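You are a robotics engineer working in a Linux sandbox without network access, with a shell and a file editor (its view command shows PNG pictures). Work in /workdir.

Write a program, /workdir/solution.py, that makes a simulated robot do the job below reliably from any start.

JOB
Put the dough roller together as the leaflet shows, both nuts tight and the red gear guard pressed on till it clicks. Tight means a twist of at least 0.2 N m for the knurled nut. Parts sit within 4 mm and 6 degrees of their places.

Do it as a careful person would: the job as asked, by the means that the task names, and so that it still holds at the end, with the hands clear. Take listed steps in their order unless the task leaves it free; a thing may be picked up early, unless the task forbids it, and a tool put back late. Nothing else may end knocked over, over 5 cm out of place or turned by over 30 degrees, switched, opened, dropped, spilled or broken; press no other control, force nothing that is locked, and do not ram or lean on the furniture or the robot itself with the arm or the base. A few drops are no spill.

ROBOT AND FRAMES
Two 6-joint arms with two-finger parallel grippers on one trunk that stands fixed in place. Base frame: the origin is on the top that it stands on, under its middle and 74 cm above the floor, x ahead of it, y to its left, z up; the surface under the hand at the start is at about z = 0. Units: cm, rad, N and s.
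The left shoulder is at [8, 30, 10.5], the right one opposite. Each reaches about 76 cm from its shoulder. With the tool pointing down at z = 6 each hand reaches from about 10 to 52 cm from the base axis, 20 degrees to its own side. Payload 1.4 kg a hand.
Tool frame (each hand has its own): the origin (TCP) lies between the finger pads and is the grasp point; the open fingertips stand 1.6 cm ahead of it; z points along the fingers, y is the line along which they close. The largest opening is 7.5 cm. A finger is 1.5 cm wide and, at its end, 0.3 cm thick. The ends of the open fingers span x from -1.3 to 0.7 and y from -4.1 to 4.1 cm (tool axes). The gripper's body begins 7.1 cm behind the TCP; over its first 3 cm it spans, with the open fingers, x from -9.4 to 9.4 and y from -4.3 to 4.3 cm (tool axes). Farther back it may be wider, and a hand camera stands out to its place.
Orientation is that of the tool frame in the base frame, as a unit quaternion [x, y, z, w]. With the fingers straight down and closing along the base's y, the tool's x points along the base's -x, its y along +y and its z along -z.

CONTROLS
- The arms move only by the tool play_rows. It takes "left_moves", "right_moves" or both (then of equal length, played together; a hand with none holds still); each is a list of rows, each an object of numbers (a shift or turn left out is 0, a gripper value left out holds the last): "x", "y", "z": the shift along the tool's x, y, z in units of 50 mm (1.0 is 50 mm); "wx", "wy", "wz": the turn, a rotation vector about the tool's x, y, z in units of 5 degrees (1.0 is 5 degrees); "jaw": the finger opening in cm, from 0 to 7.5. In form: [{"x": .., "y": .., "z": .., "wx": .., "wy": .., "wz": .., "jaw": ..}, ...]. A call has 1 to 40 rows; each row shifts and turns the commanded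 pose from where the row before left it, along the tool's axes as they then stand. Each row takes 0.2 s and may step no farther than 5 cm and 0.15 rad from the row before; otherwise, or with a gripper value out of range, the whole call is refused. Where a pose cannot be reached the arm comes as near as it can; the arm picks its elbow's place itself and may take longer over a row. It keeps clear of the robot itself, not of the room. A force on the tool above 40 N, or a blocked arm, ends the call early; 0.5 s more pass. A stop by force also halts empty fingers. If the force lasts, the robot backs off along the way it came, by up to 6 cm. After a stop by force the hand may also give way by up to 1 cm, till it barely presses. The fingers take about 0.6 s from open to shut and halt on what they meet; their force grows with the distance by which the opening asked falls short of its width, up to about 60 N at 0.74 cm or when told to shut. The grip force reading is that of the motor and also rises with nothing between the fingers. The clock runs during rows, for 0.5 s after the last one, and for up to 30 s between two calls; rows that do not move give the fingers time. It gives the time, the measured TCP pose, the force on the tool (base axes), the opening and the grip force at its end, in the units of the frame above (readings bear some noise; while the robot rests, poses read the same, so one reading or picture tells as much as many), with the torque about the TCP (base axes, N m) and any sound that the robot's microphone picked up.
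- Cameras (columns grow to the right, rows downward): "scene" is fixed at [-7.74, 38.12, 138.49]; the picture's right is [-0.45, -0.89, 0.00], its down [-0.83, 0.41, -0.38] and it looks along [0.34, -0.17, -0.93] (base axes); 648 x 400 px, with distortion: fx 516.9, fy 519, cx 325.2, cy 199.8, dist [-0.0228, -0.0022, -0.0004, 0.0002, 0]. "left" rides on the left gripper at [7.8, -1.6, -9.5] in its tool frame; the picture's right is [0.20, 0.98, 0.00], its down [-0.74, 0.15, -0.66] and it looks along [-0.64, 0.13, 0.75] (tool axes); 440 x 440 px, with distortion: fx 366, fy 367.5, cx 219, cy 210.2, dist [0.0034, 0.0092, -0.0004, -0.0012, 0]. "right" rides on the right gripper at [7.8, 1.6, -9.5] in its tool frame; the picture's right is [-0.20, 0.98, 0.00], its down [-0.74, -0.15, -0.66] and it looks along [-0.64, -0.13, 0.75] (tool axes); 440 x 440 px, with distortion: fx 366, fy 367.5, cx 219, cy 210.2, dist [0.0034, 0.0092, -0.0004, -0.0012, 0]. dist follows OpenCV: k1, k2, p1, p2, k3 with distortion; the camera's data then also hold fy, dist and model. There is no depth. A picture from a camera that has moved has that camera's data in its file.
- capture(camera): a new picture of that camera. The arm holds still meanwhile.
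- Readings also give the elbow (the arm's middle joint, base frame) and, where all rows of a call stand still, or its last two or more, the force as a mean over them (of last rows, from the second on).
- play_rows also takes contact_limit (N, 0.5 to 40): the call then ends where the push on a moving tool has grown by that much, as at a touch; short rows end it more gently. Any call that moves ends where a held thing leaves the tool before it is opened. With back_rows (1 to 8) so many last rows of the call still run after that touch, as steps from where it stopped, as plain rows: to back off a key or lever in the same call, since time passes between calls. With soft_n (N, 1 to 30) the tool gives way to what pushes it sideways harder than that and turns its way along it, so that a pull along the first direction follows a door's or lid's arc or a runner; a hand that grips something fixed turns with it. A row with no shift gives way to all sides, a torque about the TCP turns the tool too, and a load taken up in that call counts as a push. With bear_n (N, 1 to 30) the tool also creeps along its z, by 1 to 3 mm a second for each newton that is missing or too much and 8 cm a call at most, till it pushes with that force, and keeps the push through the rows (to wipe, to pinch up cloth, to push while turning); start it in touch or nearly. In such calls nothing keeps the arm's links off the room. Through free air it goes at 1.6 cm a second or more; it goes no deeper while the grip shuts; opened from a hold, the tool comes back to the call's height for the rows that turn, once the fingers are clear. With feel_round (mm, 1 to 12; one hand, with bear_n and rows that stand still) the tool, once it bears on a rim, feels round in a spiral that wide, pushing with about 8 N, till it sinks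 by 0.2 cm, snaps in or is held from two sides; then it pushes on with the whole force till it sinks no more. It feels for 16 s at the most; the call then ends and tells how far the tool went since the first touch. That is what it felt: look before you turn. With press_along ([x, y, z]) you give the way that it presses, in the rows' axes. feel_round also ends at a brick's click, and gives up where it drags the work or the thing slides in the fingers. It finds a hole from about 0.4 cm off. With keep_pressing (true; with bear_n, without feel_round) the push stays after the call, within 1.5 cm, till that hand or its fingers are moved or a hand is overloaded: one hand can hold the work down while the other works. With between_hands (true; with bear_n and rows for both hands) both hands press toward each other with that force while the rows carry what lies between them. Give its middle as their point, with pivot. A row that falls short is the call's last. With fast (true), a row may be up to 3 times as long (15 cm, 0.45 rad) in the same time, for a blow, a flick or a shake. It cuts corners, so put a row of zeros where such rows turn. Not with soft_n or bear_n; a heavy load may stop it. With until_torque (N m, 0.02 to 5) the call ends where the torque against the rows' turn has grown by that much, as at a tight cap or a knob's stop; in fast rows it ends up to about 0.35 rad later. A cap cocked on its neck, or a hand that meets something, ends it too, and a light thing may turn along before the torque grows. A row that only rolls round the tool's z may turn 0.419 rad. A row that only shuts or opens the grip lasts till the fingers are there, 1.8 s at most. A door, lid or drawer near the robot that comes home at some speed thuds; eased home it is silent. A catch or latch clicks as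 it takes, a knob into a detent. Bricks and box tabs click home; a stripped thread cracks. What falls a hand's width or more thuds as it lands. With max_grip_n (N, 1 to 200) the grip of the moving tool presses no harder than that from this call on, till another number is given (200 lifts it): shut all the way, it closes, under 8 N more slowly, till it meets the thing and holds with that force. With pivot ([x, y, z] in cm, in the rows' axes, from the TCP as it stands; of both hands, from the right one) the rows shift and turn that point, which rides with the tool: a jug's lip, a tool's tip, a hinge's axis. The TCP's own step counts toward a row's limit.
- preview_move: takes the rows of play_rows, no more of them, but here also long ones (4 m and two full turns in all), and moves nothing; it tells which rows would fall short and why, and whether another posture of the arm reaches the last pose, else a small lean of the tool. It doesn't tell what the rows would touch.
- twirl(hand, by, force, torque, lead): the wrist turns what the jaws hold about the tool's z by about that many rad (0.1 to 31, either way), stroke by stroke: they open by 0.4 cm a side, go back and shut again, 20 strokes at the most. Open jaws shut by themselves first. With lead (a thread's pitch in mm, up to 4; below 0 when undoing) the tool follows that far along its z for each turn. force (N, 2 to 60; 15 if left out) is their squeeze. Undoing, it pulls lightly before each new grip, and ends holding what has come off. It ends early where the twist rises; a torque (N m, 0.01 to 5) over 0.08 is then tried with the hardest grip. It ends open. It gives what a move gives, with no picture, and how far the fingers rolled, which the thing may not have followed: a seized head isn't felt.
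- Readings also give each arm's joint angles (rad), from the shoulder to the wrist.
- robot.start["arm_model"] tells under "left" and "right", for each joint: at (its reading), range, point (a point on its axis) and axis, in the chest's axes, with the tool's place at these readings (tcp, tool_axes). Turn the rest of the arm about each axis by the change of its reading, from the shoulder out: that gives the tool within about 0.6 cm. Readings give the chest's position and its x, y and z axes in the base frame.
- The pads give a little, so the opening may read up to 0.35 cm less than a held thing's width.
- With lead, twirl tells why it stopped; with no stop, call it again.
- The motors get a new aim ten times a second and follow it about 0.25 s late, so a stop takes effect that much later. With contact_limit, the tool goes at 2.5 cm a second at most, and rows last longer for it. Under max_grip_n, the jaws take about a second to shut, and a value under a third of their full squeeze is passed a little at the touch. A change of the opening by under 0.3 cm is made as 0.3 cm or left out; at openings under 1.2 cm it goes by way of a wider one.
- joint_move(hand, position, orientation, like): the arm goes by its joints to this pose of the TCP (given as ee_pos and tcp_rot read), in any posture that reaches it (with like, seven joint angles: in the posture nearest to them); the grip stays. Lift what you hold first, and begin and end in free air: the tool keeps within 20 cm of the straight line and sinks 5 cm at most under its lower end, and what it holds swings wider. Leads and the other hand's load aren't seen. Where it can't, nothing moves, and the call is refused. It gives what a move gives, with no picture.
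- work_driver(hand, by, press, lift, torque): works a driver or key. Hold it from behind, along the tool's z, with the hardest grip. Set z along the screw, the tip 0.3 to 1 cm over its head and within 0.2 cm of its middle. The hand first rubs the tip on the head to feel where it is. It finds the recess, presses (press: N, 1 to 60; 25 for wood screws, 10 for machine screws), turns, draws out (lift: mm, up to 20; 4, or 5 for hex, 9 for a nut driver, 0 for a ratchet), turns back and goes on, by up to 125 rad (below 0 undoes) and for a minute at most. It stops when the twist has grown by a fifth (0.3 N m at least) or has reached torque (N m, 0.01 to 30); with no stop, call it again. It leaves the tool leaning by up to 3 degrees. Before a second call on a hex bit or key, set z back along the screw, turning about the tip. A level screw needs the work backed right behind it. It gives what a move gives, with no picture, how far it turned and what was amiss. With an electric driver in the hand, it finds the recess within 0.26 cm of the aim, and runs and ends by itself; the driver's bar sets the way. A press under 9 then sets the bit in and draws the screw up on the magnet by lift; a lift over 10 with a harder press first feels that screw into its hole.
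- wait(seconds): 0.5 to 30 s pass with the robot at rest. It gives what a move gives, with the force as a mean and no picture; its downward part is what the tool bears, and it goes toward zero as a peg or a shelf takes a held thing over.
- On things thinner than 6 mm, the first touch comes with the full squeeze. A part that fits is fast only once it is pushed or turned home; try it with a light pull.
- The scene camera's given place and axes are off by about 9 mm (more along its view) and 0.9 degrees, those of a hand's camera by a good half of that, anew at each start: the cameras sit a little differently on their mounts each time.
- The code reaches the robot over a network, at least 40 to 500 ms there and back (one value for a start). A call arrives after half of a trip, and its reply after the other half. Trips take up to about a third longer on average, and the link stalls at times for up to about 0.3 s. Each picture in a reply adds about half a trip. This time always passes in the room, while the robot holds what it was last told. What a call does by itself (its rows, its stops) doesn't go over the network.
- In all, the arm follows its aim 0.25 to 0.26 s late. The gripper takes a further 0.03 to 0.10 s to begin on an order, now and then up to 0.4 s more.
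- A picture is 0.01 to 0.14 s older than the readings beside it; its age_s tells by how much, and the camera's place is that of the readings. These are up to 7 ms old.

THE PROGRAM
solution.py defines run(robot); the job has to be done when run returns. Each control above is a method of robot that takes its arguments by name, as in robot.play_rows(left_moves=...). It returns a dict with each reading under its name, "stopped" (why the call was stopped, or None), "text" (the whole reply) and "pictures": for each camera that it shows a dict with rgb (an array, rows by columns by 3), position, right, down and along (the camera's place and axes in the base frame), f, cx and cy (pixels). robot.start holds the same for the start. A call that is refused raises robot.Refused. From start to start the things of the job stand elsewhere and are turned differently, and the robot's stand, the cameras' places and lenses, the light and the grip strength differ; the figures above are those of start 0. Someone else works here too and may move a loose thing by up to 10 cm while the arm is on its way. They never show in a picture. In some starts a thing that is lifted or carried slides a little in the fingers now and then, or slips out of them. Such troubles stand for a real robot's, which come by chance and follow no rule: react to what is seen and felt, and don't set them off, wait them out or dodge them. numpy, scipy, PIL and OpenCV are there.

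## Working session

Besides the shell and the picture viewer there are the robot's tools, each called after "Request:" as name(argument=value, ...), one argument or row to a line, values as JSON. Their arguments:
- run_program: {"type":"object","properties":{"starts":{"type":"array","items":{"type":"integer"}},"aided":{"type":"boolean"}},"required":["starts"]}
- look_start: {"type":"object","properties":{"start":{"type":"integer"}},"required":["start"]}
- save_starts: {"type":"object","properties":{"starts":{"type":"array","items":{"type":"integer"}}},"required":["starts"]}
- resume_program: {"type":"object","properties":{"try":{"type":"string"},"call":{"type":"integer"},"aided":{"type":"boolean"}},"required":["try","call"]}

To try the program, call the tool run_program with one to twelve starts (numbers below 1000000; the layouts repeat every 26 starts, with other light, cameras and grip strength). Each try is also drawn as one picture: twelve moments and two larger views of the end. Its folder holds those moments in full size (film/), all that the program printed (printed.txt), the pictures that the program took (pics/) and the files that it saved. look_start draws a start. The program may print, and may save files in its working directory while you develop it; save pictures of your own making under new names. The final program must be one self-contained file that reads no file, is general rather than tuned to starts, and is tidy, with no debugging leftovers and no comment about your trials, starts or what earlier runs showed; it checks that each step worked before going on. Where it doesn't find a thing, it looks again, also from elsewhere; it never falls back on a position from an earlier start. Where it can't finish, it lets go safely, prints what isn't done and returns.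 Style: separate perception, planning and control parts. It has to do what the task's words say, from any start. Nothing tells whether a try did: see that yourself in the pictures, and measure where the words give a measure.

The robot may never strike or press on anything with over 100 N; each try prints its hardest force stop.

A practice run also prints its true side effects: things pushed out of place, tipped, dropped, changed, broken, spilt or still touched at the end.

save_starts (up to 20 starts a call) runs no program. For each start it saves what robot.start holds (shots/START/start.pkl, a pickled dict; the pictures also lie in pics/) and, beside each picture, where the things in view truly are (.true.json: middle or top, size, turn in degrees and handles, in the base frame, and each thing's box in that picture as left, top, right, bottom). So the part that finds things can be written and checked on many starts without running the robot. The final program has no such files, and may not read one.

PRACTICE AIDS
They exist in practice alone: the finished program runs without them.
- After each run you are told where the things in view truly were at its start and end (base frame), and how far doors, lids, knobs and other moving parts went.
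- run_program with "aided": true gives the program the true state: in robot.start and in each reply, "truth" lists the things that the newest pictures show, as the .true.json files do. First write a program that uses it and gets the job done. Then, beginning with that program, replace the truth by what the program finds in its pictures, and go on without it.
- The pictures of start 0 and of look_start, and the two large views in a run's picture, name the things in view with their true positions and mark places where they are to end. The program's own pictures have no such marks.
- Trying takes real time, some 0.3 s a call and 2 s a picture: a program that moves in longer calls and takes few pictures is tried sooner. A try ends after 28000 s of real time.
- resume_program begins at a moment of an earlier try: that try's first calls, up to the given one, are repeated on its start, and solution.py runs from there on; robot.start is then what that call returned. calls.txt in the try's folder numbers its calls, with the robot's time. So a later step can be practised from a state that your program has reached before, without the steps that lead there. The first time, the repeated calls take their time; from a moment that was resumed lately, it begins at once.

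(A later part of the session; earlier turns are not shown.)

```bash
cd /workdir; cat src/c_parts.py
```

```text
# ======================================================================================
# The things on the table, and the leaflet's steps
# ======================================================================================

BOTH = (-1, 1)
UPRIGHT_X, UPRIGHT_TOP, STUD_Y, STUD_TOP, SLOT_FLOOR = 7.1, 11.19, -2.5, 13.8, 4.5
WING_TOP, PLATE_Y, PLATE_PIN_TOP, BASE_TOP, BLOCK_TOP = 7.39, 6.61, 8.6, 1.4, 2.8
NUT_WIDTH = 2.7
HALF_TURN = pose(R=rot_z(np.pi))


@dataclass(eq=False)
class Grip:
    """The tool's pose in a part's axes, the part's width there, and how much the grip is disliked."""
    pose: np.ndarray
    width: float
    cost: float


@dataclass(eq=False)
class Kind:
    """`twins` are the turns that leave it looking the same, `usual` the ways it is laid out, `rests` the ways it can lie
    on the bare table, and `behind` is what stands unseen behind it. `turning` holds the grips for setting it upright."""
    name: str
    shape: Shape
    count: int = 1
    twins: list = field(default_factory=lambda: [np.eye(4)])
    rests: list = field(default_factory=lambda: [np.eye(4)])
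    grips: list = field(default_factory=list)
    turning: list = field(default_factory=list)
    usual: list = None
    round_about: int = None
    behind: list = field(default_factory=list)

    def __post_init__(self):
        self.usual = self.usual or self.rests[:1]
        self.ways = self.usual + [rest for rest in self.rests if rest is not self.usual[0]]

    def is_upright(self, T):
        return not self.turning or max((T @ twin)[2, 2] for twin in self.twins) > 0.8

    def period(self, rest):
        """The least turn on the table after which it looks the same, when it lies in this way."""
        if self.round_about is not None and abs(rest[2, self.round_about]) > 0.99:
            return 1e-3
        return np.pi if self.round_about is None and len(self.twins) > 1 and abs(rest[2, 2]) > 0.999 else 2 * np.pi

    def twin_nearest(self, T, other):
        """The pose that looks like T and is turned most like the other pose."""
        if self.round_about is None:
            return max((T @ twin for twin in self.twins), key=lambda t: np.trace(t[:3, :3].T @ other[:3, :3]))
        D = T[:3, :3].T @ other[:3, :3]
        i, j = (self.round_about + 1) % 3, (self.round_about + 2) % 3
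        return T @ pose(R=turns(self.round_about, np.arctan2(D[j, i] - D[i, j], D[i, i] + D[j, j])))


def lying(shape, *rotations):
    return [pose((0, 0, -(shape.corners @ R.T)[:, 2].min()), R) for R in rotations]


def grips_at(tip, across, toward, width, cost=0.0, pitches=(0, 10, 20, 30, 40, -10, -20, -30)):
    """Grips that close along `across` with the fingertips at `tip`, pointing about along `toward`."""
    grips = []
    across, toward = np.array(across, float), np.array(toward, float)
    for s, pitch in itertools.product(BOTH, pitches):
        R = np.c_[np.cross(s * across, toward), s * across, toward] @ rot_y(-pitch * DEG)
        point = np.array(tip) - toward * 0.5 * abs(np.sin(pitch * DEG))
        grips.append(Grip(pose(point - R @ [0.13, 0, FINGERTIP], R), width, cost + (pitch / 20) ** 2 + (pitch < 0) * 0.3))
    return grips


def grips_round(point, across, toward, width, angles=(37.5, 52.5)):
    """Grips that close along `across` with the pads on a point, at these angles from `toward` and its quarter turns."""
    return [Grip(pose(point, np.c_[np.cross(s * across, toward), s * across, toward] @ rot_y((a + quarter) * DEG))
                 @ pose((0, 0, 0.6 - FINGERTIP)), width, 0.8) for s in BOTH for a in angles for quarter in range(0, 360, 90)]


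X, Y, Z = np.eye(3)
ON_SIDE, ON_FACE, UPSIDE_DOWN = rot_x(np.pi / 2), rot_y(np.pi / 2), rot_x(np.pi)


def frame_kind():
    solids = [box((-9.89, 12.39), (-8.39, 8.39), (0.16, 1.38), 'blue'), box((9.0, 11.04), (-2.15, 2.15), (1.38, BLOCK_TOP), 'red')]
    for x in (-UPRIGHT_X, UPRIGHT_X):
        xs = (x - 0.776, x + 0.776)
        solids += [box(xs, (-3.565, 3.565), (1.38, 4.48), 'blue'),
                   rod((x, STUD_Y), 0.26, 2, UPRIGHT_TOP, STUD_TOP, 'steel', sides=12),
                   rod((x, -STUD_Y), 0.26, 2, UPRIGHT_TOP, 12.2, 'steel', sides=12)]
        for s in BOTH:
            wing = [(s * 3.565, 4.07), (s * 3.565, WING_TOP), (s * 8.775, WING_TOP), (s * 8.775, 6.7)]
            solids += [box(xs, (s * 1.338, s * 3.565), (4.48, UPRIGHT_TOP), 'blue'), prism(wing, 0, *xs, 'blue'),
                       rod((x, s * PLATE_Y), 0.26, 2, WING_TOP, PLATE_PIN_TOP, 'steel', sides=12)]
    label = ring([(-5.04, -8.03), (5.04, -8.03), (5.04, -6.0), (-5.04, -6.0)], 2, 1.38)
    return Kind('frame', Shape(solids, [label], 0.25))


def bearing_kind(name, height, paint, tips):
    floor, solids = height - 1.44, []
    for xs, half in (((-1.2, -0.89), 1.79), ((-0.89, 0.89), 1.23), ((0.89, 1.2), 1.79)):
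        solids.append(box(xs, (-half, half), (0.04, floor), paint))
        for s in BOTH:
            outline = [(0.675, floor), (half, floor), (half, height - 0.03), (0.855, height - 0.03), (0.675, height - 0.36)]
            solids.append(prism(np.array(outline) * [s, 1], 0, *xs, paint))
    shape = Shape(solids, spacing=0.1)
    grips = [grip for y, z, cost in tips for grip in grips_at((0, y, z), X, -Z, 2.4, cost)]
    grips += [grip for x in (-1.05, 1.05) for grip in grips_at((x, 0, tips[0][1]), Y, -Z, 3.6, 2.0)]
    turning = grips_round((0, 0, min(height / 2, floor - 0.1)), X, -Z, 2.4) + grips_round(shape.middle, Y, -Z, 3.6)
    return Kind(name, shape, 2, [np.eye(4), HALF_TURN], lying(shape, np.eye(3), ON_SIDE, ON_FACE, UPSIDE_DOWN), grips, turning)


def roll_kind(name, wheel):
    solids = [rod((0, 0), 2.0, 0, -5.68, 5.68, 'steel', sides=32), rod((0, 0), 2.2, 0, 9.4, 10.4, 'white'),
              rod((0, 0), 0.6, 0, -11.7 if wheel else -8.6, 9.4, 'steel', sides=16)]
    if wheel:
        solids.append(rod((0, 0), 3.92, 0, -12.75, -11.7, 'black', sides=32))
    grips = [grip for x in (0, -1.2, 1.2, -2.4, 2.4) for grip in grips_at((x, 0, -1.0), Y, -Z, 4.0, 0.25 * x * x)]
    twins = [pose(R=rot_x(a * DEG)) for a in (0, 15, -15, 30, -30, 45, -45)]
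    shape = Shape(solids)
    return Kind(name, shape, 1, twins, lying(shape, rot_y((4.4 if wheel else -0.7) * DEG)), grips, usual=[pose((0, 0, 4.6))], round_about=0)


def cap_kind():
    holes = [ring(circle((0, s * STUD_Y), 0.378, 16), 2, z) for s in BOTH for z in (0, 1.2)]
    shape = Shape([box((-0.89, 0.89), (-3.785, 3.785), (0, 1.2), 'steel')], holes, 0.1)
    grips = [grip for y, cost in ((STUD_Y, 0), (-STUD_Y, 0.5)) for grip in grips_at((0, y, 0.2), X, -Z, 1.8, cost)]
    turning = grips_round((0, 2.9, 0.6), X, -Z, 1.8) + grips_round((0, 3.1, 0.6), Z, X, 1.2)
    twins = [turn @ flip for turn in (np.eye(4), HALF_TURN) for flip in (np.eye(4), pose((0, 0, 1.2), UPSIDE_DOWN))]
    return Kind('cap', shape, 2, twins, lying(shape, np.eye(3), ON_FACE, ON_SIDE), grips, turning)


def nut_kind():
    solids = [rod((0, 0), 0.75, 2, 0, 0.62, 'brass'), rod((0, 0), 1.394, 2, 0.62, 1.57, 'brass', sides=32),
              rod((0, 0), 0.837, 2, 1.69, 1.7, 'steel')]
    shape = Shape(solids, [ring(circle((0, 0), 0.327), 2, z) for z in (0, 1.7)], 0.08)
    twins = [pose(R=rot_z(a * DEG)) for a in range(0, 360, 20)]
    return Kind('nut', shape, 2, twins, lying(shape, np.eye(3), UPSIDE_DOWN, ON_FACE), grips_at((0, 0, 0.35), Y, -Z, NUT_WIDTH)[:8],
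                grips_round((0, 0, 1.05), Y, -Z, NUT_WIDTH)[:8], round_about=2)


def guard_kind():
    shape = Shape([box((0.99, 1.23), (-2.77, 2.77), (0, 11.88), 'red'), box((-1.23, 1.23), (-2.77, 2.77), (11.64, 11.88), 'red')]
                  + [box((-1.23, 1.23), (s * 2.53, s * 2.77), (0, 11.88), 'red') for s in BOTH])
    grips = [grip for x, z, cost in ((0.2, 9.6, 0), (0.6, 10.4, 0.5), (0.2, 8.0, 0.5), (0.9, 10.8, 1.2))
             for grip in grips_at((x, 0, z), Y, -Z, 5.6, cost, range(-70, 50, 10))]
    grips += [grip for s in BOTH for grip in grips_at((0, s * 1.9, 10.9), X, -Z, 2.5, 2.0, range(-30, 70, 10))]
    turning = [grip for z in (1.8, 6.0, 10.0) for grip in grips_round((0.2, 0, z), Y, -Z, 5.6, range(0, 90, 15))]
    turning += [grip for s in BOTH for grip in grips_round((0, s * 2.3, 11.2), X, -Z, 2.5, range(0, 90, 15))]
    rests = lying(shape, np.eye(3), ON_FACE, ON_FACE.T, ON_SIDE, ON_SIDE.T, UPSIDE_DOWN)
    return Kind('guard', shape, 1, rests=rests, grips=grips, turning=turning)


def plate_kind():
    holes = [ring(circle((s * UPRIGHT_X, 0), 0.39, 16), 2, 0.48) for s in BOTH]
    shape = Shape([box((-8, 8), (-2.5, 2.5), (0.02, 0.48), 'white')]
                  + [box((s * 5.41, s * 5.78), (-2.5, 2.5), (0.48, 1.68), 'white') for s in BOTH], holes)
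    grips = [grip for x in (0, -1.5, 1.5) for grip in grips_at((x, 0, 0.04), Y, -Z, 5.0, 0.6 + 0.3 * x * x)]
    grips += [grip for s in BOTH for y in (0, -1.0, 1.0, -2.0, 2.0)
              for grip in grips_at((s * 5.6, y, 0.68), X, -Z, 0.4, 0.3 * y * y, (0, 10, 20, 27, 32, 36, 40, -10, -20))]
    usual = lying(shape, np.eye(3), rot_x(15 * DEG), rot_y(7 * DEG)) + [pose(1.2 * UP)]
    return Kind('plate', shape, 2, [np.eye(4), HALF_TURN], usual[:1], grips, usual=usual)


def roll_rest_kind():
    solids = [box((-8.5, 8.5), (-6, 6), (0, 0.4), 'brown')]
    for x, y in itertools.product((-6.9, 6.9), (-4.5, 4.5)):
        solids.append(box((x - 0.5, x + 0.5), (y - 1.2, y + 1.2), (0.4, 4.0), 'brown'))
        solids += [box((x - 0.5, x + 0.5), (y + s * 0.7, y + s * 1.2), (4.0, 4.8), 'brown') for s in BOTH]
    return Kind('roll rest', Shape(solids, spacing=0.3), twins=[np.eye(4), HALF_TURN])


def plate_rest_kind():
    solids = [box((s * 3.5, s * 4.5), (-7.2, 7.2), (0, 1.2), 'brown') for s in BOTH] + [box((-3.5, 3.5), (-0.5, 0.5), (0, 0.8), 'brown')]
    return Kind('plate rest', Shape(solids, spacing=0.3), twins=[np.eye(4), HALF_TURN])


def leaflet_kind():
    sheet = prism([(0, 0), (0.6, 0), (13.6, 26.5), (13, 26.7)], 0, -21, 21, 'steel')
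    prop = prism([(8, 15), (19.5, 0), (8, 0)], 0, -19, 19, 'steel')
    return Kind('leaflet', Shape([sheet], spacing=0.6), behind=[prop, box((-150, 150), (19, 40), (0, 150), 'wall')])


FRAME, CAP, NUT, GUARD, PLATE = frame_kind(), cap_kind(), nut_kind(), guard_kind(), plate_kind()
SHORT_BEARING = bearing_kind('short bearing', 2.4, 'brass', [(0, 0.22, 0), (1.2, 0.9, 1.0), (-1.2, 0.9, 1.0)])
TALL_BEARING = bearing_kind('tall bearing', 4.2, 'black', [(0, 1.7, 0)])
PLAIN_ROLL, WHEEL_ROLL = roll_kind('plain roll', False), roll_kind('handwheel roll', True)
ROLL_REST, PLATE_REST, LEAFLET = roll_rest_kind(), plate_rest_kind(), leaflet_kind()
ROLLING_PIN = Kind('rolling pin', Shape([rod((0, 2.75), 2.75, 0, -13, 13, 'wood'), rod((0, 2.75), 1.3, 0, -21, 21, 'wood')], spacing=0.5),
                   twins=[np.eye(4), HALF_TURN])
BY_SIZE = [[LEAFLET], [FRAME], [WHEEL_ROLL, PLAIN_ROLL, PLATE], [GUARD], [ROLL_REST], [PLATE_REST], [ROLLING_PIN],
           [CAP, TALL_BEARING, SHORT_BEARING, NUT]]


@dataclass(eq=False)
class Step:
    """A part's place in the frame's axes. `way` holds the shifts from that place, in their order, through which the
    part comes to it; at the last one it is still free. `catch` is how far above its place a thread or clip stops it."""
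    kind: Kind
    seat: np.ndarray
    way: list
    catch: float = 0.0


def straight_down(kind, x, y, z, *levels, catch=0.0):
    return Step(kind, pose((x, y, z)), [UP * (level - z) for level in levels], catch)


# The steps in the leaflet's order; those within one list may come in either order.
ENDS = (-UPRIGHT_X, UPRIGHT_X)
STAGES = [
    [straight_down(SHORT_BEARING, x, 0, SLOT_FLOOR, UPRIGHT_TOP + 0.45) for x in ENDS],
    [straight_down(PLAIN_ROLL, 0, 0, SLOT_FLOOR + 1.56, UPRIGHT_TOP + 1.2, SLOT_FLOOR + 4.6)],
    [straight_down(TALL_BEARING, x, 0, SLOT_FLOOR + 2.4, UPRIGHT_TOP + 0.45) for x in ENDS],
    [straight_down(WHEEL_ROLL, 0, 0, SLOT_FLOOR + 5.76, UPRIGHT_TOP + 1.9)],
    [straight_down(CAP, x, 0, UPRIGHT_TOP, STUD_TOP + 0.4) for x in ENDS],
    [straight_down(NUT, x, STUD_Y, UPRIGHT_TOP + 1.2, STUD_TOP + 0.4, catch=0.6) for x in ENDS],
    [Step(GUARD, pose((10.2, 0, BASE_TOP)), [np.array([2.6, 0, 1.8]), np.array([0, 0, 1.8])], catch=0.5)],
    [straight_down(PLATE, 0, s * PLATE_Y, WING_TOP, PLATE_PIN_TOP + 0.45) for s in BOTH]]


@dataclass(eq=False)
class Thing:
    """Something on the table. `exact` tells that a hand's camera has measured it since it last moved."""
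    kind: Kind
    pose: np.ndarray
    exact: bool = False

    @property
    def middle(self):
        return apply(self.pose, self.kind.shape.middle)

    @property
    def lowest(self):
        return apply(self.pose, self.kind.shape.corners)[:, 2].min()

    @property
    def bulk(self):
        """The solids to keep clear of."""
        return [solid.moved(self.pose) for solid in self.kind.shape.solids + self.kind.behind]
```

```bash
cd /workdir; cat src/d_edges.py src/d_tints.py
```

```text
# ======================================================================================
# Perception: pictures, and fitting a shape's edges to them
# ======================================================================================

class Picture:
    """A camera's picture. `veil` marks the pixels in which the robot itself is in the way."""

    def __init__(self, shot):
        self.focal = np.array([shot['f'], shot.get('fy', shot['f'])])
        self.centre = np.array([shot['cx'], shot['cy']])
        self.lens = np.array(shot.get('dist', np.zeros(5)), float)
        self.pose = pose(shot['position'], orthonormal(np.c_[shot['right'], shot['down'], shot['along']]))
        self.rgb = np.asarray(shot['rgb'])
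        self.size = np.array(self.rgb.shape[1::-1])
        self.smooth = cv2.GaussianBlur(self.rgb.astype(np.float32), (0, 0), 0.8)
        self.slope_x = cv2.Scharr(self.smooth, -1, 1, 0) / 32
        self.slope_y = cv2.Scharr(self.smooth, -1, 0, 1) / 32
        self.grain = 1.5 + 0.03 * self.smooth.mean(-1)
        self.veil = np.zeros(self.rgb.shape[:2], np.uint8)

    def halved(self):
        small = Picture(dict(f=self.focal[0] / 2, fy=self.focal[1] / 2, cx=self.centre[0] / 2 - 0.25, cy=self.centre[1] / 2 - 0.25,
                             dist=self.lens, rgb=cv2.resize(self.rgb, self.size // 2, interpolation=cv2.INTER_AREA),
                             **dict(zip(('right', 'down', 'along', 'position'), self.pose[:3].T))))
        small.veil = self.veil[::2, ::2].copy()
        return small

    def local(self, T):
        return inv(self.pose) @ T

    def pixels(self, points):
        """Where points, given in the camera's axes, show."""
        depth = np.maximum(points[..., 2], 0.5)
        x, y = np.clip(points[..., 0] / depth, -2, 2), np.clip(points[..., 1] / depth, -2, 2)
        k1, k2, p1, p2, k3 = self.lens
        r = x * x + y * y
        gain = 1 + r * (k1 + r * (k2 + r * k3))
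        return np.stack([x * gain + 2 * p1 * x * y + p2 * (r + 2 * x * x),
                         y * gain + p1 * (r + 2 * y * y) + 2 * p2 * x * y], -1) * self.focal + self.centre

    def rays(self, pixels):
        matrix = np.array([[self.focal[0], 0, self.centre[0]], [0, self.focal[1], self.centre[1]], [0, 0, 1]])
        flat = cv2.undistortPoints(np.array(pixels, float).reshape(-1, 1, 2), matrix, self.lens).reshape(-1, 2)
        return np.c_[flat, np.ones(len(flat))]

    def project(self, points):
        return self.pixels(apply(inv(self.pose), points))

    def on_plane(self, pixels, height=0.0):
        rays = self.rays(pixels) @ self.pose[:3, :3].T
        return self.pose[:3, 3] + rays * (height - self.pose[2, 3]) / np.minimum(rays[:, 2:], -0.02)

    def shows(self, pixels, border=3):
        inside = ((pixels >= border) & (pixels <= self.size - 1 - border)).all(-1)
        column, row = np.moveaxis(np.clip(np.round(pixels), 0, self.size - 1).astype(int), -1, 0)
        return inside & (self.veil[row, column] == 0)

    def silhouette(self, solids, T, grow=0):
        """The pixels that solids at the pose T (in the camera's axes) cover."""
        mask = np.zeros_like(self.veil)
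        for solid in solids:
            corners = apply(T, solid.corners)
            if corners[:, 2].max() > 1:
                hull = cv2.convexHull(np.round(self.pixels(corners) * 16).astype(np.int32))
                cv2.fillConvexPoly(mask, hull, 1, shift=4)
        return cv2.dilate(mask, disc(grow)) if grow else mask

    def edge_maps(self):
        """For eight directions, how near each pixel is to an edge across that direction."""
        maps = []
        for a in np.arange(8) * np.pi / 8:
            across = np.linalg.norm(self.slope_x * np.cos(a) + self.slope_y * np.sin(a), axis=-1)
            along = np.linalg.norm(self.slope_y * np.cos(a) - self.slope_x * np.sin(a), axis=-1)
            edge = saturated(np.maximum(0, across - 1.5 * along) / self.grain) * (self.veil == 0)
            maps.append(cv2.GaussianBlur(edge.astype(np.float32), (0, 0), 2.0))
        return maps


def disc(radius):
    return cv2.getStructuringElement(cv2.MORPH_ELLIPSE, (2 * radius + 1, 2 * radius + 1))


def saturated(strength):
    return strength ** 2 / (1 + strength ** 2)


def sampled(image, pixels):
    return cv2.remap(image, pixels[..., 0].astype(np.float32), pixels[..., 1].astype(np.float32),
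                     cv2.INTER_LINEAR, borderMode=cv2.BORDER_REPLICATE)


def firmness(*spreads):
    """The information matrix of a pose that is known to these spreads along and about its own axes."""
    return np.diag(1 / np.array(spreads, float) ** 2)


def carried(information, D):
    """The information about a pose T, as information about the pose T @ D."""
    R, (x, y, z) = D[:3, :3], D[:3, 3]
    A = np.block([[R, np.array([[0, -z, y], [z, 0, -x], [-y, x, 0]]) @ R], [np.zeros((3, 3)), R]])
    return A.T @ information @ A


@dataclass
class Fit:
    pose: np.ndarray
    support: float = 0.0
    count: int = 0
    information: np.ndarray = field(default_factory=lambda: np.zeros((6, 6)))


class EdgeFitter:
    """Finds the pose of a shape, in the camera's axes, at which its edges lie on those of a picture."""

    def __init__(self, picture, shape, screens=(), keep=None):
        self.picture, self.shape, self.screens, self.keep = picture, shape, screens, keep

    def in_view(self, T):
        index = self.shape.seen_from(inv(T)[:3, 3])
        points = apply(T, self.shape.points[index])
        index = index[(points[:, 2] > 2) & self.picture.shows(self.picture.pixels(points))]
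        for screen, place in self.screens:
            local = inv(place)
            index = index[~screen.hides(local[:3, 3], apply(local @ T, self.shape.points[index]), 0.1)]
        return self.keep(self, T, index) if self.keep else index

    def layout(self, T, index):
        """The pixels of the edge points, and the directions across their edges."""
        points = apply(T, self.shape.points[index])
        pixels = self.picture.pixels(points)
        along = unit(self.picture.pixels(points + 0.01 * self.shape.tangents[index] @ T[:3, :3].T) - pixels)
        return pixels, along[:, ::-1] * [-1, 1]

    def offsets(self, pixels, across, blur):
        """For each edge point, how far off the picture's edge lies, and how sure that is."""
        picture, reach = self.picture, max(2.5, 2.5 * blur)
        steps = np.arange(-reach, reach + 0.01, 0.5 if blur < 3 else 1.0)
        probes = pixels[:, None] + steps[None, :, None] * across[:, None]
        gx, gy = sampled(picture.slope_x, probes), sampled(picture.slope_y, probes)
        nx, ny = across[:, None, :1], across[:, None, 1:]
        slope, skew = np.linalg.norm(gx * nx + gy * ny, axis=-1), np.linalg.norm(gy * nx - gx * ny, axis=-1)
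        point, k = np.nonzero((slope[:, 1:-1] > slope[:, :-2]) & (slope[:, 1:-1] >= slope[:, 2:]))
        before, peak, after = slope[point, k], slope[point, k + 1], slope[point, k + 2]
        at = steps[k + 1] + (steps[1] - steps[0]) * (before - after) / np.minimum(2 * (before - 2 * peak + after), -1e-6)
        found = pixels[point] + at[:, None] * across[point]
        weight = saturated(np.maximum(0, peak - 2 * skew[point, k + 1]) / sampled(picture.grain, probes)[point, k + 1])
        weight *= np.exp(-0.5 * (at / blur) ** 2) * picture.shows(found)
        if blur <= 2 and len(point):
            rival = cKDTree(pixels).query(found)[1]
            nearest = np.abs(((found - pixels[rival]) * across[rival]).sum(1))
            weight *= np.exp(-2 * np.maximum(0, np.abs(at) - nearest) ** 2)
        total = np.bincount(point, weight, len(pixels))
        return np.bincount(point, weight * at, len(pixels)) / (total + 1e-9), total / (total + 0.15)

    def jacobian(self, T, index, across):
        points = apply(T, self.shape.points[index])
        scaled = across * self.picture.focal / points[:, 2:]
        shift = np.c_[scaled, -(scaled * points[:, :2]).sum(1) / points[:, 2]] @ T[:3, :3]
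        return np.c_[shift, np.cross(self.shape.points[index], shift)]

    def slide(self, T, reach):
        """T, turned about the camera so that the edges as a whole shift to their best place within reach."""
        index = self.in_view(T)
        if len(index) < 10:
            return T
        pixels, across = self.layout(T, index)
        bins = np.round(np.arctan2(across[:, 1], across[:, 0]) / np.pi * 8).astype(int) % 8
        score = np.zeros((2 * reach + 1, 2 * reach + 1), np.float32)
        padded = [np.pad(edges, reach) for edges in self.picture.edge_maps]
        for (column, row), k in zip(np.round(pixels).astype(int), bins):
            score += padded[k][row:row + 2 * reach + 1, column:column + 2 * reach + 1]
        shift = np.array(np.unravel_index(score.argmax(), score.shape)[::-1]) - reach
        before, after = unit(self.picture.rays([pixels.mean(0), pixels.mean(0) + shift]))
        return pose(R=rot_of(np.cross(before, after))) @ T

    def refine(self, T, expected, trust, blurs=(5, 3, 2, 1.4, 1, 0.8)):
        """Goes from T to the best fit, held toward the expected pose by the information matrix `trust`."""
        fit = Fit(T)
        for blur in blurs:
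            index = self.in_view(T)
            if len(index) < 10:
                return Fit(T)
            for _ in range(3):
                pixels, across = self.layout(T, index)
                offset, sure = self.offsets(pixels, across, blur)
                J = self.jacobian(T, index, across)
                weighted = J * (sure / blur ** 2 / 4)[:, None]
                information = weighted.T @ J
                T = nudged(T, np.linalg.solve(information + trust, weighted.T @ offset + trust @ step_to(T, expected)))
            fit = Fit(T, sure.mean(), len(index), information)
        return fit


def finger_outline(fitter, T, index):
    """Of the fingers' edge points, those on the outline of their front part."""
    pixels, across = fitter.layout(T, index)
    eye, free = inv(T)[:3, 3], np.zeros(len(index), bool)
    for s in (-1, 1):
        free |= fitter.shape.cast(eye, fitter.picture.rays(pixels + s * across) @ T[:3, :3])[1] < 0
    return index[free & (pixels[:, 1] < 345) & (fitter.shape.points[index, 2] > -4.6)]


MOUNT_TRUST = firmness(0.3, 0.3, 0.6, 0.006, 0.006, 0.006)


def finger_fit(picture, given, opening):
    """The tool's pose in the axes of its own camera, from the fingers in a picture."""
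    fitter = EdgeFitter(picture, fingers(round(opening, 2)), keep=finger_outline)
    weak = carried(MOUNT_TRUST, inv(given)) / 4
    return fitter.refine(fitter.slide(inv(given), 22), inv(given), weak, (8, 5, 3, 2, 1.4, 1, 0.8))


def find_mount(given, fits):
    """The camera's true pose on the tool, from its given pose and several finger fits."""
    total, pull = MOUNT_TRUST.copy(), np.zeros(6)
    for fit in fits:
        if fit.support > 0.6:
            information = carried(fit.information, inv(fit.pose))
            total += information
            pull += (information + MOUNT_TRUST / 4) @ step_to(given, inv(fit.pose))
    return nudged(given, np.linalg.solve(total, pull))


# ======================================================================================
# Perception: finding things by their paint and outline
# ======================================================================================

# A pixel's tint is its brightness, warmth and yellowness, as logarithms and less those of the table around it.
# For each paint: its mean tint, the spreads, and how brightness and yellowness rise with warmth.
PAINTS = {
    'table': ((0.0, 0.0, 0.0), (0.06, 0.045, 0.009), (-1.3, 0.07)),
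    'shade': ((-0.2, 0.02, 0.0), (0.2, 0.05, 0.011), (-1.0, 0.08)),
    'wood': ((0.08, 0.12, -0.01), (0.11, 0.045, 0.01), (-0.5, 0.1)),
    'brown': ((-0.63, 0.15, -0.05), (0.22, 0.09, 0.023), (-1.1, 0.1)),
    'brass': ((-0.42, 0.53, 0.17), (0.19, 0.33, 0.027), (-0.74, 0.3)),
    'red': ((-0.59, 0.56, -0.42), (0.18, 0.24, 0.12), (-0.5, 0.0)),
    'blue': ((-0.4, -1.0, -0.11), (0.2, 0.2, 0.022), (0.86, 0.0)),
    'black': ((-1.1, -0.27, -0.06), (0.32, 0.19, 0.022), (0.0, 0.15)),
    'steel': ((0.03, -0.36, -0.05), (0.26, 0.12, 0.016), (-1.2, 0.13)),
    'white': ((0.33, -0.44, -0.055), (0.16, 0.07, 0.012), (-1.6, 0.1))}


def tints_of(picture):
    """The picture's tints. The table is the most common warm colour, and the light on it changes slowly."""
    r, g, b = np.moveaxis(np.log(cv2.GaussianBlur(picture.rgb.astype(np.float32), (0, 0), 0.6) + 4), -1, 0)
    tint = np.stack([(r + g + b) / 3, r - b, g - (r + b) / 2], -1)
    warm = (np.abs(tint[..., 1] - 0.65) < 0.27) & (np.abs(tint[..., 2] - 0.08) < 0.07) & (picture.veil == 0)
    tint -= np.median(tint[warm], 0) if warm.sum() > 200 else np.float32([4.85, 0.62, 0.08])
    for spread, tolerance in ((40, 0.14), (14, 0.07)):
        weight = warm * np.exp(-0.5 * ((tint / np.float32([0.3, tolerance, 0.025])) ** 2).sum(-1))
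        sums = cv2.GaussianBlur(np.dstack([tint * weight[..., None], weight]), (0, 0), spread)
        tint -= sums[..., :3] / (sums[..., 3:] + 0.01)
    return tint


def paint_scores(tint):
    """For each paint, the log odds of each pixel against its showing whatever else. `around` is for the bare table."""
    density = {}
    for paint, (mean, spread, (brighter, yellower)) in PAINTS.items():
        off = tint - np.float32(mean)
        off -= off[..., 1:2] * np.float32([brighter, 0, yellower])
        density[paint] = (1 + ((off / np.float32(spread)) ** 2).sum(-1) / 8) ** -5.5 / float(np.prod(spread))
    bare = 0.75 * density['table'] + 0.25 * density['shade']
    anything = bare + 0.01 * sum(density.values()) + 0.05
    return {paint: np.log(np.clip(value / anything, 0.1, 50)) for paint, value in {**density, 'around': bare}.items()}


def table_outline(picture, tint, known):
    """The corners of the table that the robot stands on, as far as a picture from above shows it."""
    bare = cv2.morphologyEx(((paint_scores(tint)['around'] > -0.7) & known).astype(np.uint8), cv2.MORPH_OPEN, disc(4))
    patch = cv2.connectedComponents(bare)[1]
    rows, columns = np.nonzero(bare)
    places = picture.on_plane(np.c_[columns, rows])[:, :2]
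    own = np.isin(patch[rows, columns], patch[rows, columns][np.linalg.norm(places - [25, 0], axis=1) < 50])
    return cv2.convexHull(places[own].astype(np.float32))[:, 0]


def depth_within(outline, places):
    """How far places on the table's plane lie inside a convex outline."""
    sides = ConvexHull(outline).equations
    return -(places[..., :2] @ sides[:, :2].T + sides[:, 2]).max(-1)


@dataclass(eq=False)
class Find:
    """`score` sums the log odds over the thing's area, `quality` is their mean, and `seen` is the share of it in view."""
    kind: Kind
    pose: np.ndarray
    score: float = 0.0
    quality: float = 0.0
    seen: float = 0.0


class Finder:
    """Finds things in a picture's tints, leaving out the pixels that other things have claimed."""

    GOOD, BAND = 0.55, 4

    def __init__(self, picture, tint, known, outline):
        self.picture, self.scores = picture, paint_scores(tint)
        self.scores['known'] = np.ones_like(self.scores['around'])
        grid = np.stack(np.meshgrid(*(np.arange(0, n, 2) for n in picture.size)), -1)
        on_table = depth_within(outline, picture.on_plane(grid.reshape(-1, 2))).reshape(grid.shape[:2]) > 0
        self.leave_out(~(known & on_table.repeat(2, 0).repeat(2, 1)))
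        self.scores['around'][self.scores['known'] == 0] = -0.6
        self.leave_out(np.pad(np.zeros(picture.size[::-1] - 2, bool), 1, constant_values=True))

    def leave_out(self, mask):
        for scores in self.scores.values():
            scores[mask] = 0

    def claim(self, thing):
        grow = 5 if thing.kind is LEAFLET else 2
        self.leave_out(self.picture.silhouette(thing.kind.shape.solids + thing.kind.behind[:1], self.picture.local(thing.pose), grow) > 0)

    def scale_at(self, point):
        return self.picture.focal[0] / max(8.0, np.linalg.norm(point - self.picture.pose[:3, 3]))

    def stamp(self, kind, T):
        """A corner pixel, and from there on what share of each pixel the thing's paints and a band around it cover."""
        solids = kind.shape.solids
        corners = apply(T, kind.shape.corners)
        pixels = self.picture.project(corners).clip(-0.3 * self.picture.size, 1.3 * self.picture.size)
        corner = np.floor(pixels.min(0)).astype(int) - self.BAND
        size = np.ceil(pixels.max(0)).astype(int) + self.BAND + 1 - corner
        cuts = np.cumsum([len(solid.corners) for solid in solids])[:-1]
        outlines = np.split(np.round(((pixels - corner) * 3 + 1) * 4).astype(np.int32), cuts)
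        paints, canvas = list(dict.fromkeys(solid.paint for solid in solids)), np.zeros(3 * size[::-1], np.uint8)
        for k in np.argsort([heights.max() for heights in np.split(corners[:, 2], cuts)]):
            cv2.fillConvexPoly(canvas, cv2.convexHull(outlines[k]), 1 + paints.index(solids[k].paint), shift=2)
        masks = {paint: cv2.resize(np.float32(canvas == k + 1), size, interpolation=cv2.INTER_AREA) for k, paint in enumerate(paints)}
        whole = sum(masks.values())
        masks['around'] = cv2.dilate(whole, disc(self.BAND - 1)) - cv2.dilate(whole, disc(1))
        return corner, masks, whole

    def match(self, kind, T, reach):
        """The best place within `reach` cm for a thing turned as in T."""
        middle = apply(T, kind.shape.middle)
        scale = self.scale_at(middle)
        reach = int(np.ceil(reach * scale))
        corner, masks, whole = self.stamp(kind, T)
        size = np.array(whole.shape[::-1])
        centre = corner + (size - 1) / 2
        scores = sum(cv2.matchTemplate(cv2.getRectSubPix(self.scores[paint], size + 2 * reach, centre), mask, cv2.TM_CCORR)
                     for paint, mask in masks.items())
        shift = np.array(cv2.minMaxLoc(scores)[3]) - reach
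        moved = self.picture.on_plane([self.picture.project(middle) + shift], middle[2])[0]
        seen, area = (cv2.getRectSubPix(self.scores['known'], size, centre + shift) * whole).sum(), whole.sum() + 1e-6
        return Find(kind, shifted(T, moved - middle), scores.max() / scale ** 2, scores.max() / max(seen, 0.5 * area), seen / area)

    def finds_at(self, kind, pixel, reach, rests):
        """For each way of lying, the turn and place near a pixel that fit best; the best first."""
        finds = []
        for rest in rests:
            middle = apply(rest, kind.shape.middle)
            place = self.picture.on_plane([pixel], middle[2])[0]
            start, step = shifted(rest, place - middle), min(20 * DEG, 1.8 / kind.shape.radius)
            best = max((self.match(kind, turned(start, place, yaw), reach) for yaw in np.arange(0, kind.period(rest), step)),
                       key=lambda find: find.score)
            for turn in (step / 2, step / 4):
                best = max((self.match(kind, turned(best.pose, apply(best.pose, kind.shape.middle), yaw), 0.8) for yaw in (0, -turn, turn)),
                           key=lambda find: find.score)
            best.score *= 1.0 if rest is kind.usual[0] else 0.9
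            finds.append(best)
        return sorted(finds, key=lambda find: -find.score)

    def spots(self, kind):
        """The few pixels around which the most of a kind's main paint lies."""
        shape, scale = kind.shape, self.scale_at(self.picture.on_plane([self.picture.size / 2])[0])
        paint = np.maximum(self.scores[shape.solids[0].paint], 0)
        amount = cv2.GaussianBlur(paint, (0, 0), 0.3 * scale * (shape.high - shape.low)[:2].min())
        window = np.ones([2 * int(0.4 * scale * shape.radius) + 3] * 2, np.uint8)
        rows, columns = np.nonzero((amount == cv2.dilate(amount, window)) & (amount > 0.25))
        strongest = np.argsort(-amount[rows, columns])[:int(np.clip(30 / shape.radius, 1, 5))]
        return list(zip(columns[strongest], rows[strongest]))

    def search(self, wanted, tumbled, refuted=()):
        """Finds as many of the wanted kinds as it can, big things first, but none where it has been refuted.
        The tumbled kinds may lie any way up."""
        wanted, found = list(wanted), []
        for group in BY_SIZE:
            finds = {}
            while kinds := [kind for kind in group if kind in wanted]:
                finds = {(kind, spot): self.match(kind, finds[kind, spot].pose, 0.5) if (kind, spot) in finds else
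                         self.finds_at(kind, spot, 0.55 * kind.shape.radius + 0.3, kind.ways if kind in tumbled else kind.usual[:1])[0]
                         for kind in kinds for spot in self.spots(kind)}
                good = [find for find in finds.values() if find.quality > self.GOOD
                        and not any(thing.kind is find.kind and distance(thing.pose, find.pose)[0] < 1.5 for thing in refuted)]
                if not good:
                    break
                found.append(max(good, key=lambda find: find.score))
                wanted.remove(found[-1].kind)
                self.claim(found[-1])
        return found
```

```bash
cd /workdir; cat src/e_calibration.py src/f_world.py src/g_sight.py
```

```text
# ======================================================================================
# Perception: where the hands truly are
# ======================================================================================

class Calibration:
    """Learns each arm's joint offsets and the shift of its foot from its camera's views of the frame."""

    SPREAD = np.r_[np.array([0.6, 0.7, 0.5, 2.0, 1.3, 2.6]) * DEG, 0.45, 0.3, 0.12]
    FRAME_SPREAD = np.array([0.3, 0.3, 1.5 * DEG])
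    TOOL_SAG = pose((-0.12, 0.0, -0.15))
    PIVOT = pose((0, 0, 8))
    SLOP = np.diag(np.r_[[0.06] * 3, [0.1 * DEG] * 3] ** 2)

    def __init__(self):
        self.errors = {side: np.zeros(9) for side in SIDES}
        self.start_over(np.eye(4))

    def start_over(self, frame):
        """Begins anew from the pose at which the frame has been found."""
        self.found_at, self.frame_error, self.views = np.array([*frame[:2, 3], yaw_of(frame)]), np.zeros(3), []

    def true_tool(self, side, q, errors=None):
        errors = self.errors[side] if errors is None else errors
        return pose(errors[6:]) @ tool_at(side, q + errors[:6]) @ self.TOOL_SAG

    def posture(self, side, T):
        """The joint readings at which the tool truly has this pose (or these poses)."""
        errors = self.errors[side]
        return posture_for(side, pose(-errors[6:]) @ T @ inv(self.TOOL_SAG)) - errors[:6]

    def count(self, side):
        return sum(view[0] == side for view in self.views)

    @property
    def frame(self):
        return flat_pose(*self.found_at + self.frame_error)

    def add(self, side, q, seen, information):
        """Takes in the frame's pose in the tool's axes, as seen at the joint readings q. Of many views from
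        nearly one posture, only the newest counts."""
        spread = np.linalg.inv(carried(information, self.PIVOT) + np.eye(6)) + self.SLOP
        self.views = [view for view in self.views if view[0] != side or np.abs(view[1] - q).max() > 4 * DEG]
        self.views.append((side, q, seen @ self.PIVOT, np.linalg.cholesky(np.linalg.inv(spread)).T))
        self.solve()

    def solve(self):
        sides, postures, seen, weights = (np.array(column) for column in zip(*self.views))

        def misfit(x):
            tools = np.zeros_like(seen)
            for side, errors in zip(SIDES, x[:18].reshape(2, 9) * self.SPREAD):
                tools[sides == side] = self.true_tool(side, postures[sides == side], errors)
            D = inv(flat_pose(*self.found_at + x[18:] * self.FRAME_SPREAD) @ self.PIVOT) @ tools @ seen
            steps = np.c_[D[:, :3, 3], Rotation.from_matrix(D[:, :3, :3]).as_rotvec()]
            return np.r_[np.einsum('nij,nj->ni', weights, steps).ravel(), x]

        x = np.r_[np.concatenate([self.errors[side] / self.SPREAD for side in SIDES]), self.frame_error / self.FRAME_SPREAD]
        for loss in ('linear', 'soft_l1'):
            x = least_squares(misfit, x, loss=loss, f_scale=2.5, max_nfev=10).x
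        self.errors = dict(zip(SIDES, x[:18].reshape(2, 9) * self.SPREAD))
        self.frame_error = x[18:] * self.FRAME_SPREAD


# ======================================================================================
# What is known
# ======================================================================================

class Setback(Exception):
    """Something did not work out; the job takes stock and tries again in another way."""


class Lost(Setback):
    """A part is no longer where it was; the job takes stock and goes after it."""


@dataclass(eq=False)
class Hold:
    """A thing between the fingers, and its pose in the tool's axes."""
    thing: Thing
    pose: np.ndarray
    width: float


class World:
    """What is known about the robot and the things around it. `seated` tells which thing each step has put on the frame,
    `slack` how far those that are not yet fast stand above their seats, `strayed` where a part of a kind was lost,
    and `spots` where the bare table is within reach."""

    def __init__(self):
        self.calibration = Calibration()
        self.things, self.seated, self.slack, self.strayed = [], {}, {}, {}
        self.postures, self.openings, self.holds = {}, {}, dict.fromkeys(SIDES)
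        self.outline, self.spots = None, None

    @property
    def frame(self):
        return next((thing for thing in self.things if thing.kind is FRAME), None)

    def tool(self, side):
        return self.calibration.true_tool(side, self.postures[side])

    def seat(self, step):
        return shifted(self.frame.pose @ step.seat, UP * self.slack.get(step, 0))

    def is_done(self, step):
        return step in self.seated and step not in self.slack

    def open_steps(self, kind):
        return [step for stage in STAGES for step in stage if step.kind is kind and step not in self.seated]

    def due_before(self, kind):
        """The parts that are yet to go on the frame before those of a kind do, as they will sit there."""
        earlier = itertools.takewhile(lambda stage: stage[0].kind is not kind, STAGES)
        return [Thing(step.kind, self.seat(step)) for stage in earlier for step in stage if step not in self.seated]

    def is_held(self, thing):
        return any(hold and hold.thing is thing for hold in self.holds.values())

    def loose(self, kind=None):
        """The things of a kind, or the parts of any kind, that are not yet on the frame."""
        return [thing for thing in self.things
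                if (thing.kind is kind if kind else thing.kind.grips) and thing not in self.seated.values()]

    def missing(self):
        return [kind for group in BY_SIZE for kind in group for _ in range(kind.count - sum(t.kind is kind for t in self.things))]

    def add(self, kind, T):
        self.things.append(Thing(kind, T))
        if kind is FRAME:
            self.calibration.start_over(T)
            self.refresh()

    def unseat(self, step):
        self.slack.pop(step, None)
        return self.seated.pop(step)

    def lose(self, thing):
        self.things.remove(thing)
        self.strayed[thing.kind] = thing.middle

    def drop(self, side):
        """Takes it that the held thing has fallen straight down, until a picture tells better."""
        thing, self.holds[side] = self.holds[side].thing, None
        thing.pose, thing.exact = shifted(thing.pose, -UP * thing.lowest), False
        self.strayed[thing.kind] = thing.middle

    def refresh(self):
        """Lets the frame follow the calibration, the seated parts the frame and the held ones their hands."""
        if self.frame:
            self.frame.pose = self.calibration.frame
            for step, thing in self.seated.items():
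                thing.pose = self.seat(step)
        for side, hold in self.holds.items():
            if hold:
                hold.thing.pose = self.tool(side) @ hold.pose


# ======================================================================================
# Perception: keeping what is known up to date
# ======================================================================================

def size_rank(thing):
    return next(rank for rank, group in enumerate(BY_SIZE) if thing.kind in group)


class Overview:
    """The table as the fixed camera has shown it. Where an arm is in the way, an earlier picture fills in."""

    def __init__(self, world, shot):
        self.world, self.picture, self.refuted = world, Picture(shot), []
        self.tint, self.known = np.zeros(self.picture.rgb.shape, np.float32), np.zeros(self.picture.veil.shape, bool)
        self.register()
        self.add(shot)

    def robot_solids(self):
        world = self.world
        arms = [arm_solids(side, world.postures[side] + world.calibration.errors[side][:6], world.openings[side]) for side in SIDES]
        return sum(arms + [hold.thing.bulk for hold in world.holds.values() if hold], MAST)

    def register(self):
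        """Corrects the camera's given pose by where the robot's feet show."""
        picture, given = self.picture, inv(self.picture.pose)
        fitter = EdgeFitter(picture, FEET)
        picture.veil = picture.silhouette(self.robot_solids(), given)
        T = fitter.slide(given, 22)
        picture.veil = picture.silhouette(self.robot_solids(), T)
        trust = carried(firmness(0.6, 0.6, 0.9, 0.01, 0.01, 0.01), given)
        picture.pose = inv(fitter.refine(T, given, trust, (3, 2, 1.4, 1, 0.8)).pose)

    def add(self, shot):
        picture = Picture(shot)
        picture.pose = self.picture.pose
        picture.veil = picture.silhouette(self.robot_solids() + COLUMNS + FEET.solids, inv(picture.pose), 4)
        fresh = picture.veil == 0
        self.tint[fresh], self.known[fresh] = tints_of(picture)[fresh], True
        self.world.outline = table_outline(picture, self.tint, self.known)
        grid = np.array([(x, y, 0) for x in range(-4, 72, 2) for y in range(-90, 91, 2)], float)
        out = np.min([np.linalg.norm(grid[:, :2] - shoulder(side)[:2], axis=1) for side in SIDES], 0)
        self.world.spots = grid[(out > 8) & (out < 62) & (depth_within(self.world.outline, grid) > 1)]

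    def forget(self, thing):
        """Drops what the pictures showed of a thing, as it is about to be elsewhere."""
        self.known[self.picture.silhouette(thing.bulk, inv(self.picture.pose), 4) > 0] = False

    def shows(self, places):
        """Which places on the table have been seen, with nothing in front of them."""
        self.picture.veil = self.picture.silhouette([solid for thing in self.world.things if thing.kind is not LEAFLET
                                                     for solid in thing.bulk], inv(self.picture.pose), 2) | ~self.known
        return self.picture.shows(self.picture.project(places))

    def take_stock(self):
        """Strikes off the things that the pictures no longer bear out, and searches for the missing ones."""
        world = self.world
        finder = Finder(self.picture, self.tint, self.known, world.outline)
        for thing in world.seated.values():
            finder.claim(thing)
        for thing in sorted(world.things, key=size_rank):
            if thing not in world.seated.values() and not world.is_held(thing):
                here, near = (finder.match(thing.kind, thing.pose, reach) for reach in (0.8, 3))
                least = max(Finder.GOOD, 0.75 * near.quality) if thing.kind is FRAME or not thing.exact else 0
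                if here.seen > 0.5 and here.quality < least:
                    world.lose(thing)
                else:
                    finder.claim(thing)
        for find in finder.search(world.missing(), world.strayed, self.refuted):
            world.add(find.kind, find.pose)


class Sight:
    """Takes pictures and measures things in them."""

    FOUND = 0.4

    def __init__(self, robot, world, arms):
        self.robot, self.world, self.arms = robot, world, arms
        self.overview = Overview(world, robot.start['pictures']['scene'])
        self.given, self.mounts, self.finger_shots = {}, {}, {side: [] for side in SIDES}
        for side in SIDES:
            picture = Picture(robot.start['pictures'][side])
            self.given[side] = inv(arms.read[side]) @ picture.pose
            self.learn_mount(side, picture)

    def overlook(self):
        self.overview.add(self.robot.capture(camera='scene')['pictures']['scene'])

    def learn_mount(self, side, picture):
        self.finger_shots[side].append(finger_fit(picture, self.given[side], self.world.openings[side]))
        self.mounts[side] = find_mount(self.given[side], self.finger_shots[side])

    def look(self, side):
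        picture = Picture(self.robot.capture(camera=side)['pictures'][side])
        self.arms.note(side, picture.pose @ inv(self.given[side]))
        if not self.world.holds[side] and len(self.finger_shots[side]) < 8 and self.world.openings[side] > 3:
            self.learn_mount(side, picture)
        picture.side = side
        picture.pose = self.world.tool(side) @ self.mounts[side]
        picture.veil = picture.silhouette(fingers(round(self.world.openings[side], 1)).solids, inv(self.mounts[side]), 3)
        picture.veil[385:] = 1
        return picture

    def finder(self, picture):
        small = picture.halved()
        return Finder(small, tints_of(small), small.veil == 0, self.world.outline)

    def fitter(self, picture, thing):
        """An edge fitter for a thing, which leaves out what other things hide of it."""
        eye, reach = picture.pose[:3, 3], thing.kind.shape.radius
        way, screens = thing.middle - eye, []
        for other in self.world.things:
            along = np.clip((other.middle - eye) @ way / (way @ way), 0, 1)
            if other is not thing and other.exact and np.linalg.norm(eye + along * way - other.middle) < reach + other.kind.shape.radius:
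                screens.append((other.kind.shape, picture.local(other.pose)))
        return EdgeFitter(picture, thing.kind.shape, screens)

    def frame_in(self, picture):
        """Measures the frame and learns from it where the hand is. Returns the frame's pose as this picture has it,
        or as it was known if the picture does not show it well."""
        world, side = self.world, picture.side
        fitter, T = self.fitter(picture, world.frame), picture.local(world.frame.pose)
        for loose in (False, True)[world.calibration.count(side) < 3:]:
            if loose:
                fit = fitter.refine(fitter.slide(T, 70), T, firmness(2, 2, 2, 0.1, 0.1, 0.1), (8, 6, 4, 3, 2, 1.4, 1, 0.8))
            else:
                fit = fitter.refine(T, T, firmness(0.4, 0.4, 0.4, 0.02, 0.02, 0.02))
            if fit.support > self.FOUND and fit.count > 150:
                world.calibration.add(side, world.postures[side], self.mounts[side] @ fit.pose, fit.information)
                world.frame.exact = True
                world.refresh()
                picture.pose = world.tool(side) @ self.mounts[side]
                return picture.pose @ fit.pose
        return world.frame.pose

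    def held_in(self, picture):
        """Checks how the held part sits between the fingers, and follows it if it has slid. Returns whether it was found."""
        hold, mount = self.world.holds[picture.side], self.mounts[picture.side]
        fitter, T = self.fitter(picture, hold.thing), inv(mount) @ hold.pose
        trust = carried(firmness(0.4, 0.05, 0.3, 0.01, 0.1, 0.01), hold.pose)
        best = fitter.refine(T, T, firmness(*[1e-5] * 6), (0.8,))
        for start, blurs in ((T, (3, 2, 1.4, 1, 0.8)), (fitter.slide(T, 40), (6, 4, 3, 2, 1.4, 1, 0.8))):
            fit = fitter.refine(start, T, trust, blurs)
            if fit.support > max(0.35, best.support + 0.03):
                best, hold.pose = fit, hold.thing.kind.twin_nearest(mount @ fit.pose, hold.pose)
        self.world.refresh()
        return best.support > 0.3

    def rest_fit(self, picture, thing, T, slant=0.02, reach=0):
        """The fit of a thing that lies about at the pose T, give or take a slant."""
        fitter, start = self.fitter(picture, thing), picture.local(T)
        trust = carried(firmness(1.5, 1.5, 0.4 + 4 * slant, slant, slant, 0.2), pose(R=T[:3, :3]))
        return fitter.refine(fitter.slide(start, reach) if reach else start, start, trust, (6, 4, 3, 2, 1.4, 1, 0.8))

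    def thing_in(self, picture, thing, reach=0):
        """Measures a thing near where it is thought to be. Returns whether it was found."""
        fit = self.rest_fit(picture, thing, thing.pose, reach=reach)
        if fit.support > self.FOUND:
            thing.pose, thing.exact = thing.kind.twin_nearest(picture.pose @ fit.pose, thing.pose), True
        return fit.support > self.FOUND

    def recognise(self, picture, finder, thing):
        """Finds out how a loose thing lies, by its paint and its edges. Returns whether it was found."""
        kind, fit, best = thing.kind, Fit(thing.pose), 0
        finds = finder.finds_at(kind, finder.picture.project(thing.middle), 2.5, kind.ways)
        for find in finds:
            if find.quality > 0.3 and find.score > 0.6 * finds[0].score:
                for yaw, slant in itertools.product(np.arange(0, kind.period(find.pose), np.pi), (0.02, 0.15)):
                    trial = self.rest_fit(picture, thing, turned(find.pose, apply(find.pose, kind.shape.middle), yaw), slant)
                    T = picture.pose @ trial.pose
                    merit = trial.support + 0.5 * finder.match(kind, T, 0.1).score / finds[0].score - 0.3 * slant + 0.03 * kind.is_upright(T)
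                    if merit > best:
                        fit, best = trial, merit
        if fit.support > self.FOUND:
            thing.pose, thing.exact = picture.pose @ fit.pose, True
            finder.claim(thing)
        return fit.support > self.FOUND

    def recognise_around(self, side, target):
        """Measures a loose part and what lies close to it. Returns whether the part was found."""
        picture, near = self.look(side), Space([target.bulk])
        finder = self.finder(picture)
        for thing in sorted(self.world.things, key=size_rank):
            if thing is not target and thing.kind is not LEAFLET and near.gaps(apply(thing.pose, part_skin(thing.kind, 1.5))) < Space.FAR:
                if thing.exact:
                    finder.claim(thing)
                elif finder.match(thing.kind, thing.pose, 0).seen > 0.6:
                    self.recognise(picture, finder, thing)
        return target.exact and self.thing_in(picture, target, 20) or self.recognise(picture, finder, target)

    def search_with(self, side):
        """Searches a hand's view for the missing things. Returns which of the table's spots it showed."""
        picture, world = self.look(side), self.world
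        finder = self.finder(picture)
        for thing in world.things:
            finder.claim(thing)
        finder.picture.veil = np.uint8(finder.scores['known'] == 0)
        for find in finder.search([kind for kind in world.missing() if kind.grips or kind is FRAME], world.missing()):
            if find.seen > 0.4:
                world.add(find.kind, find.pose)
        near = np.linalg.norm(world.spots - picture.pose[:3, 3], axis=1) < 60
        return near & finder.picture.shows(finder.picture.project(world.spots), 15)

    def off_seat(self, side, step, thing):
        """Looks for a part at a step's seat. Returns its pose in the seat's axes, or None if it is not to be seen there."""
        picture = self.look(side)
        seat = self.frame_in(picture) @ step.seat
        thing.pose = shifted(seat, UP * self.world.slack.get(step, 0))
        return inv(seat) @ thing.pose if self.thing_in(picture, thing) else None
```

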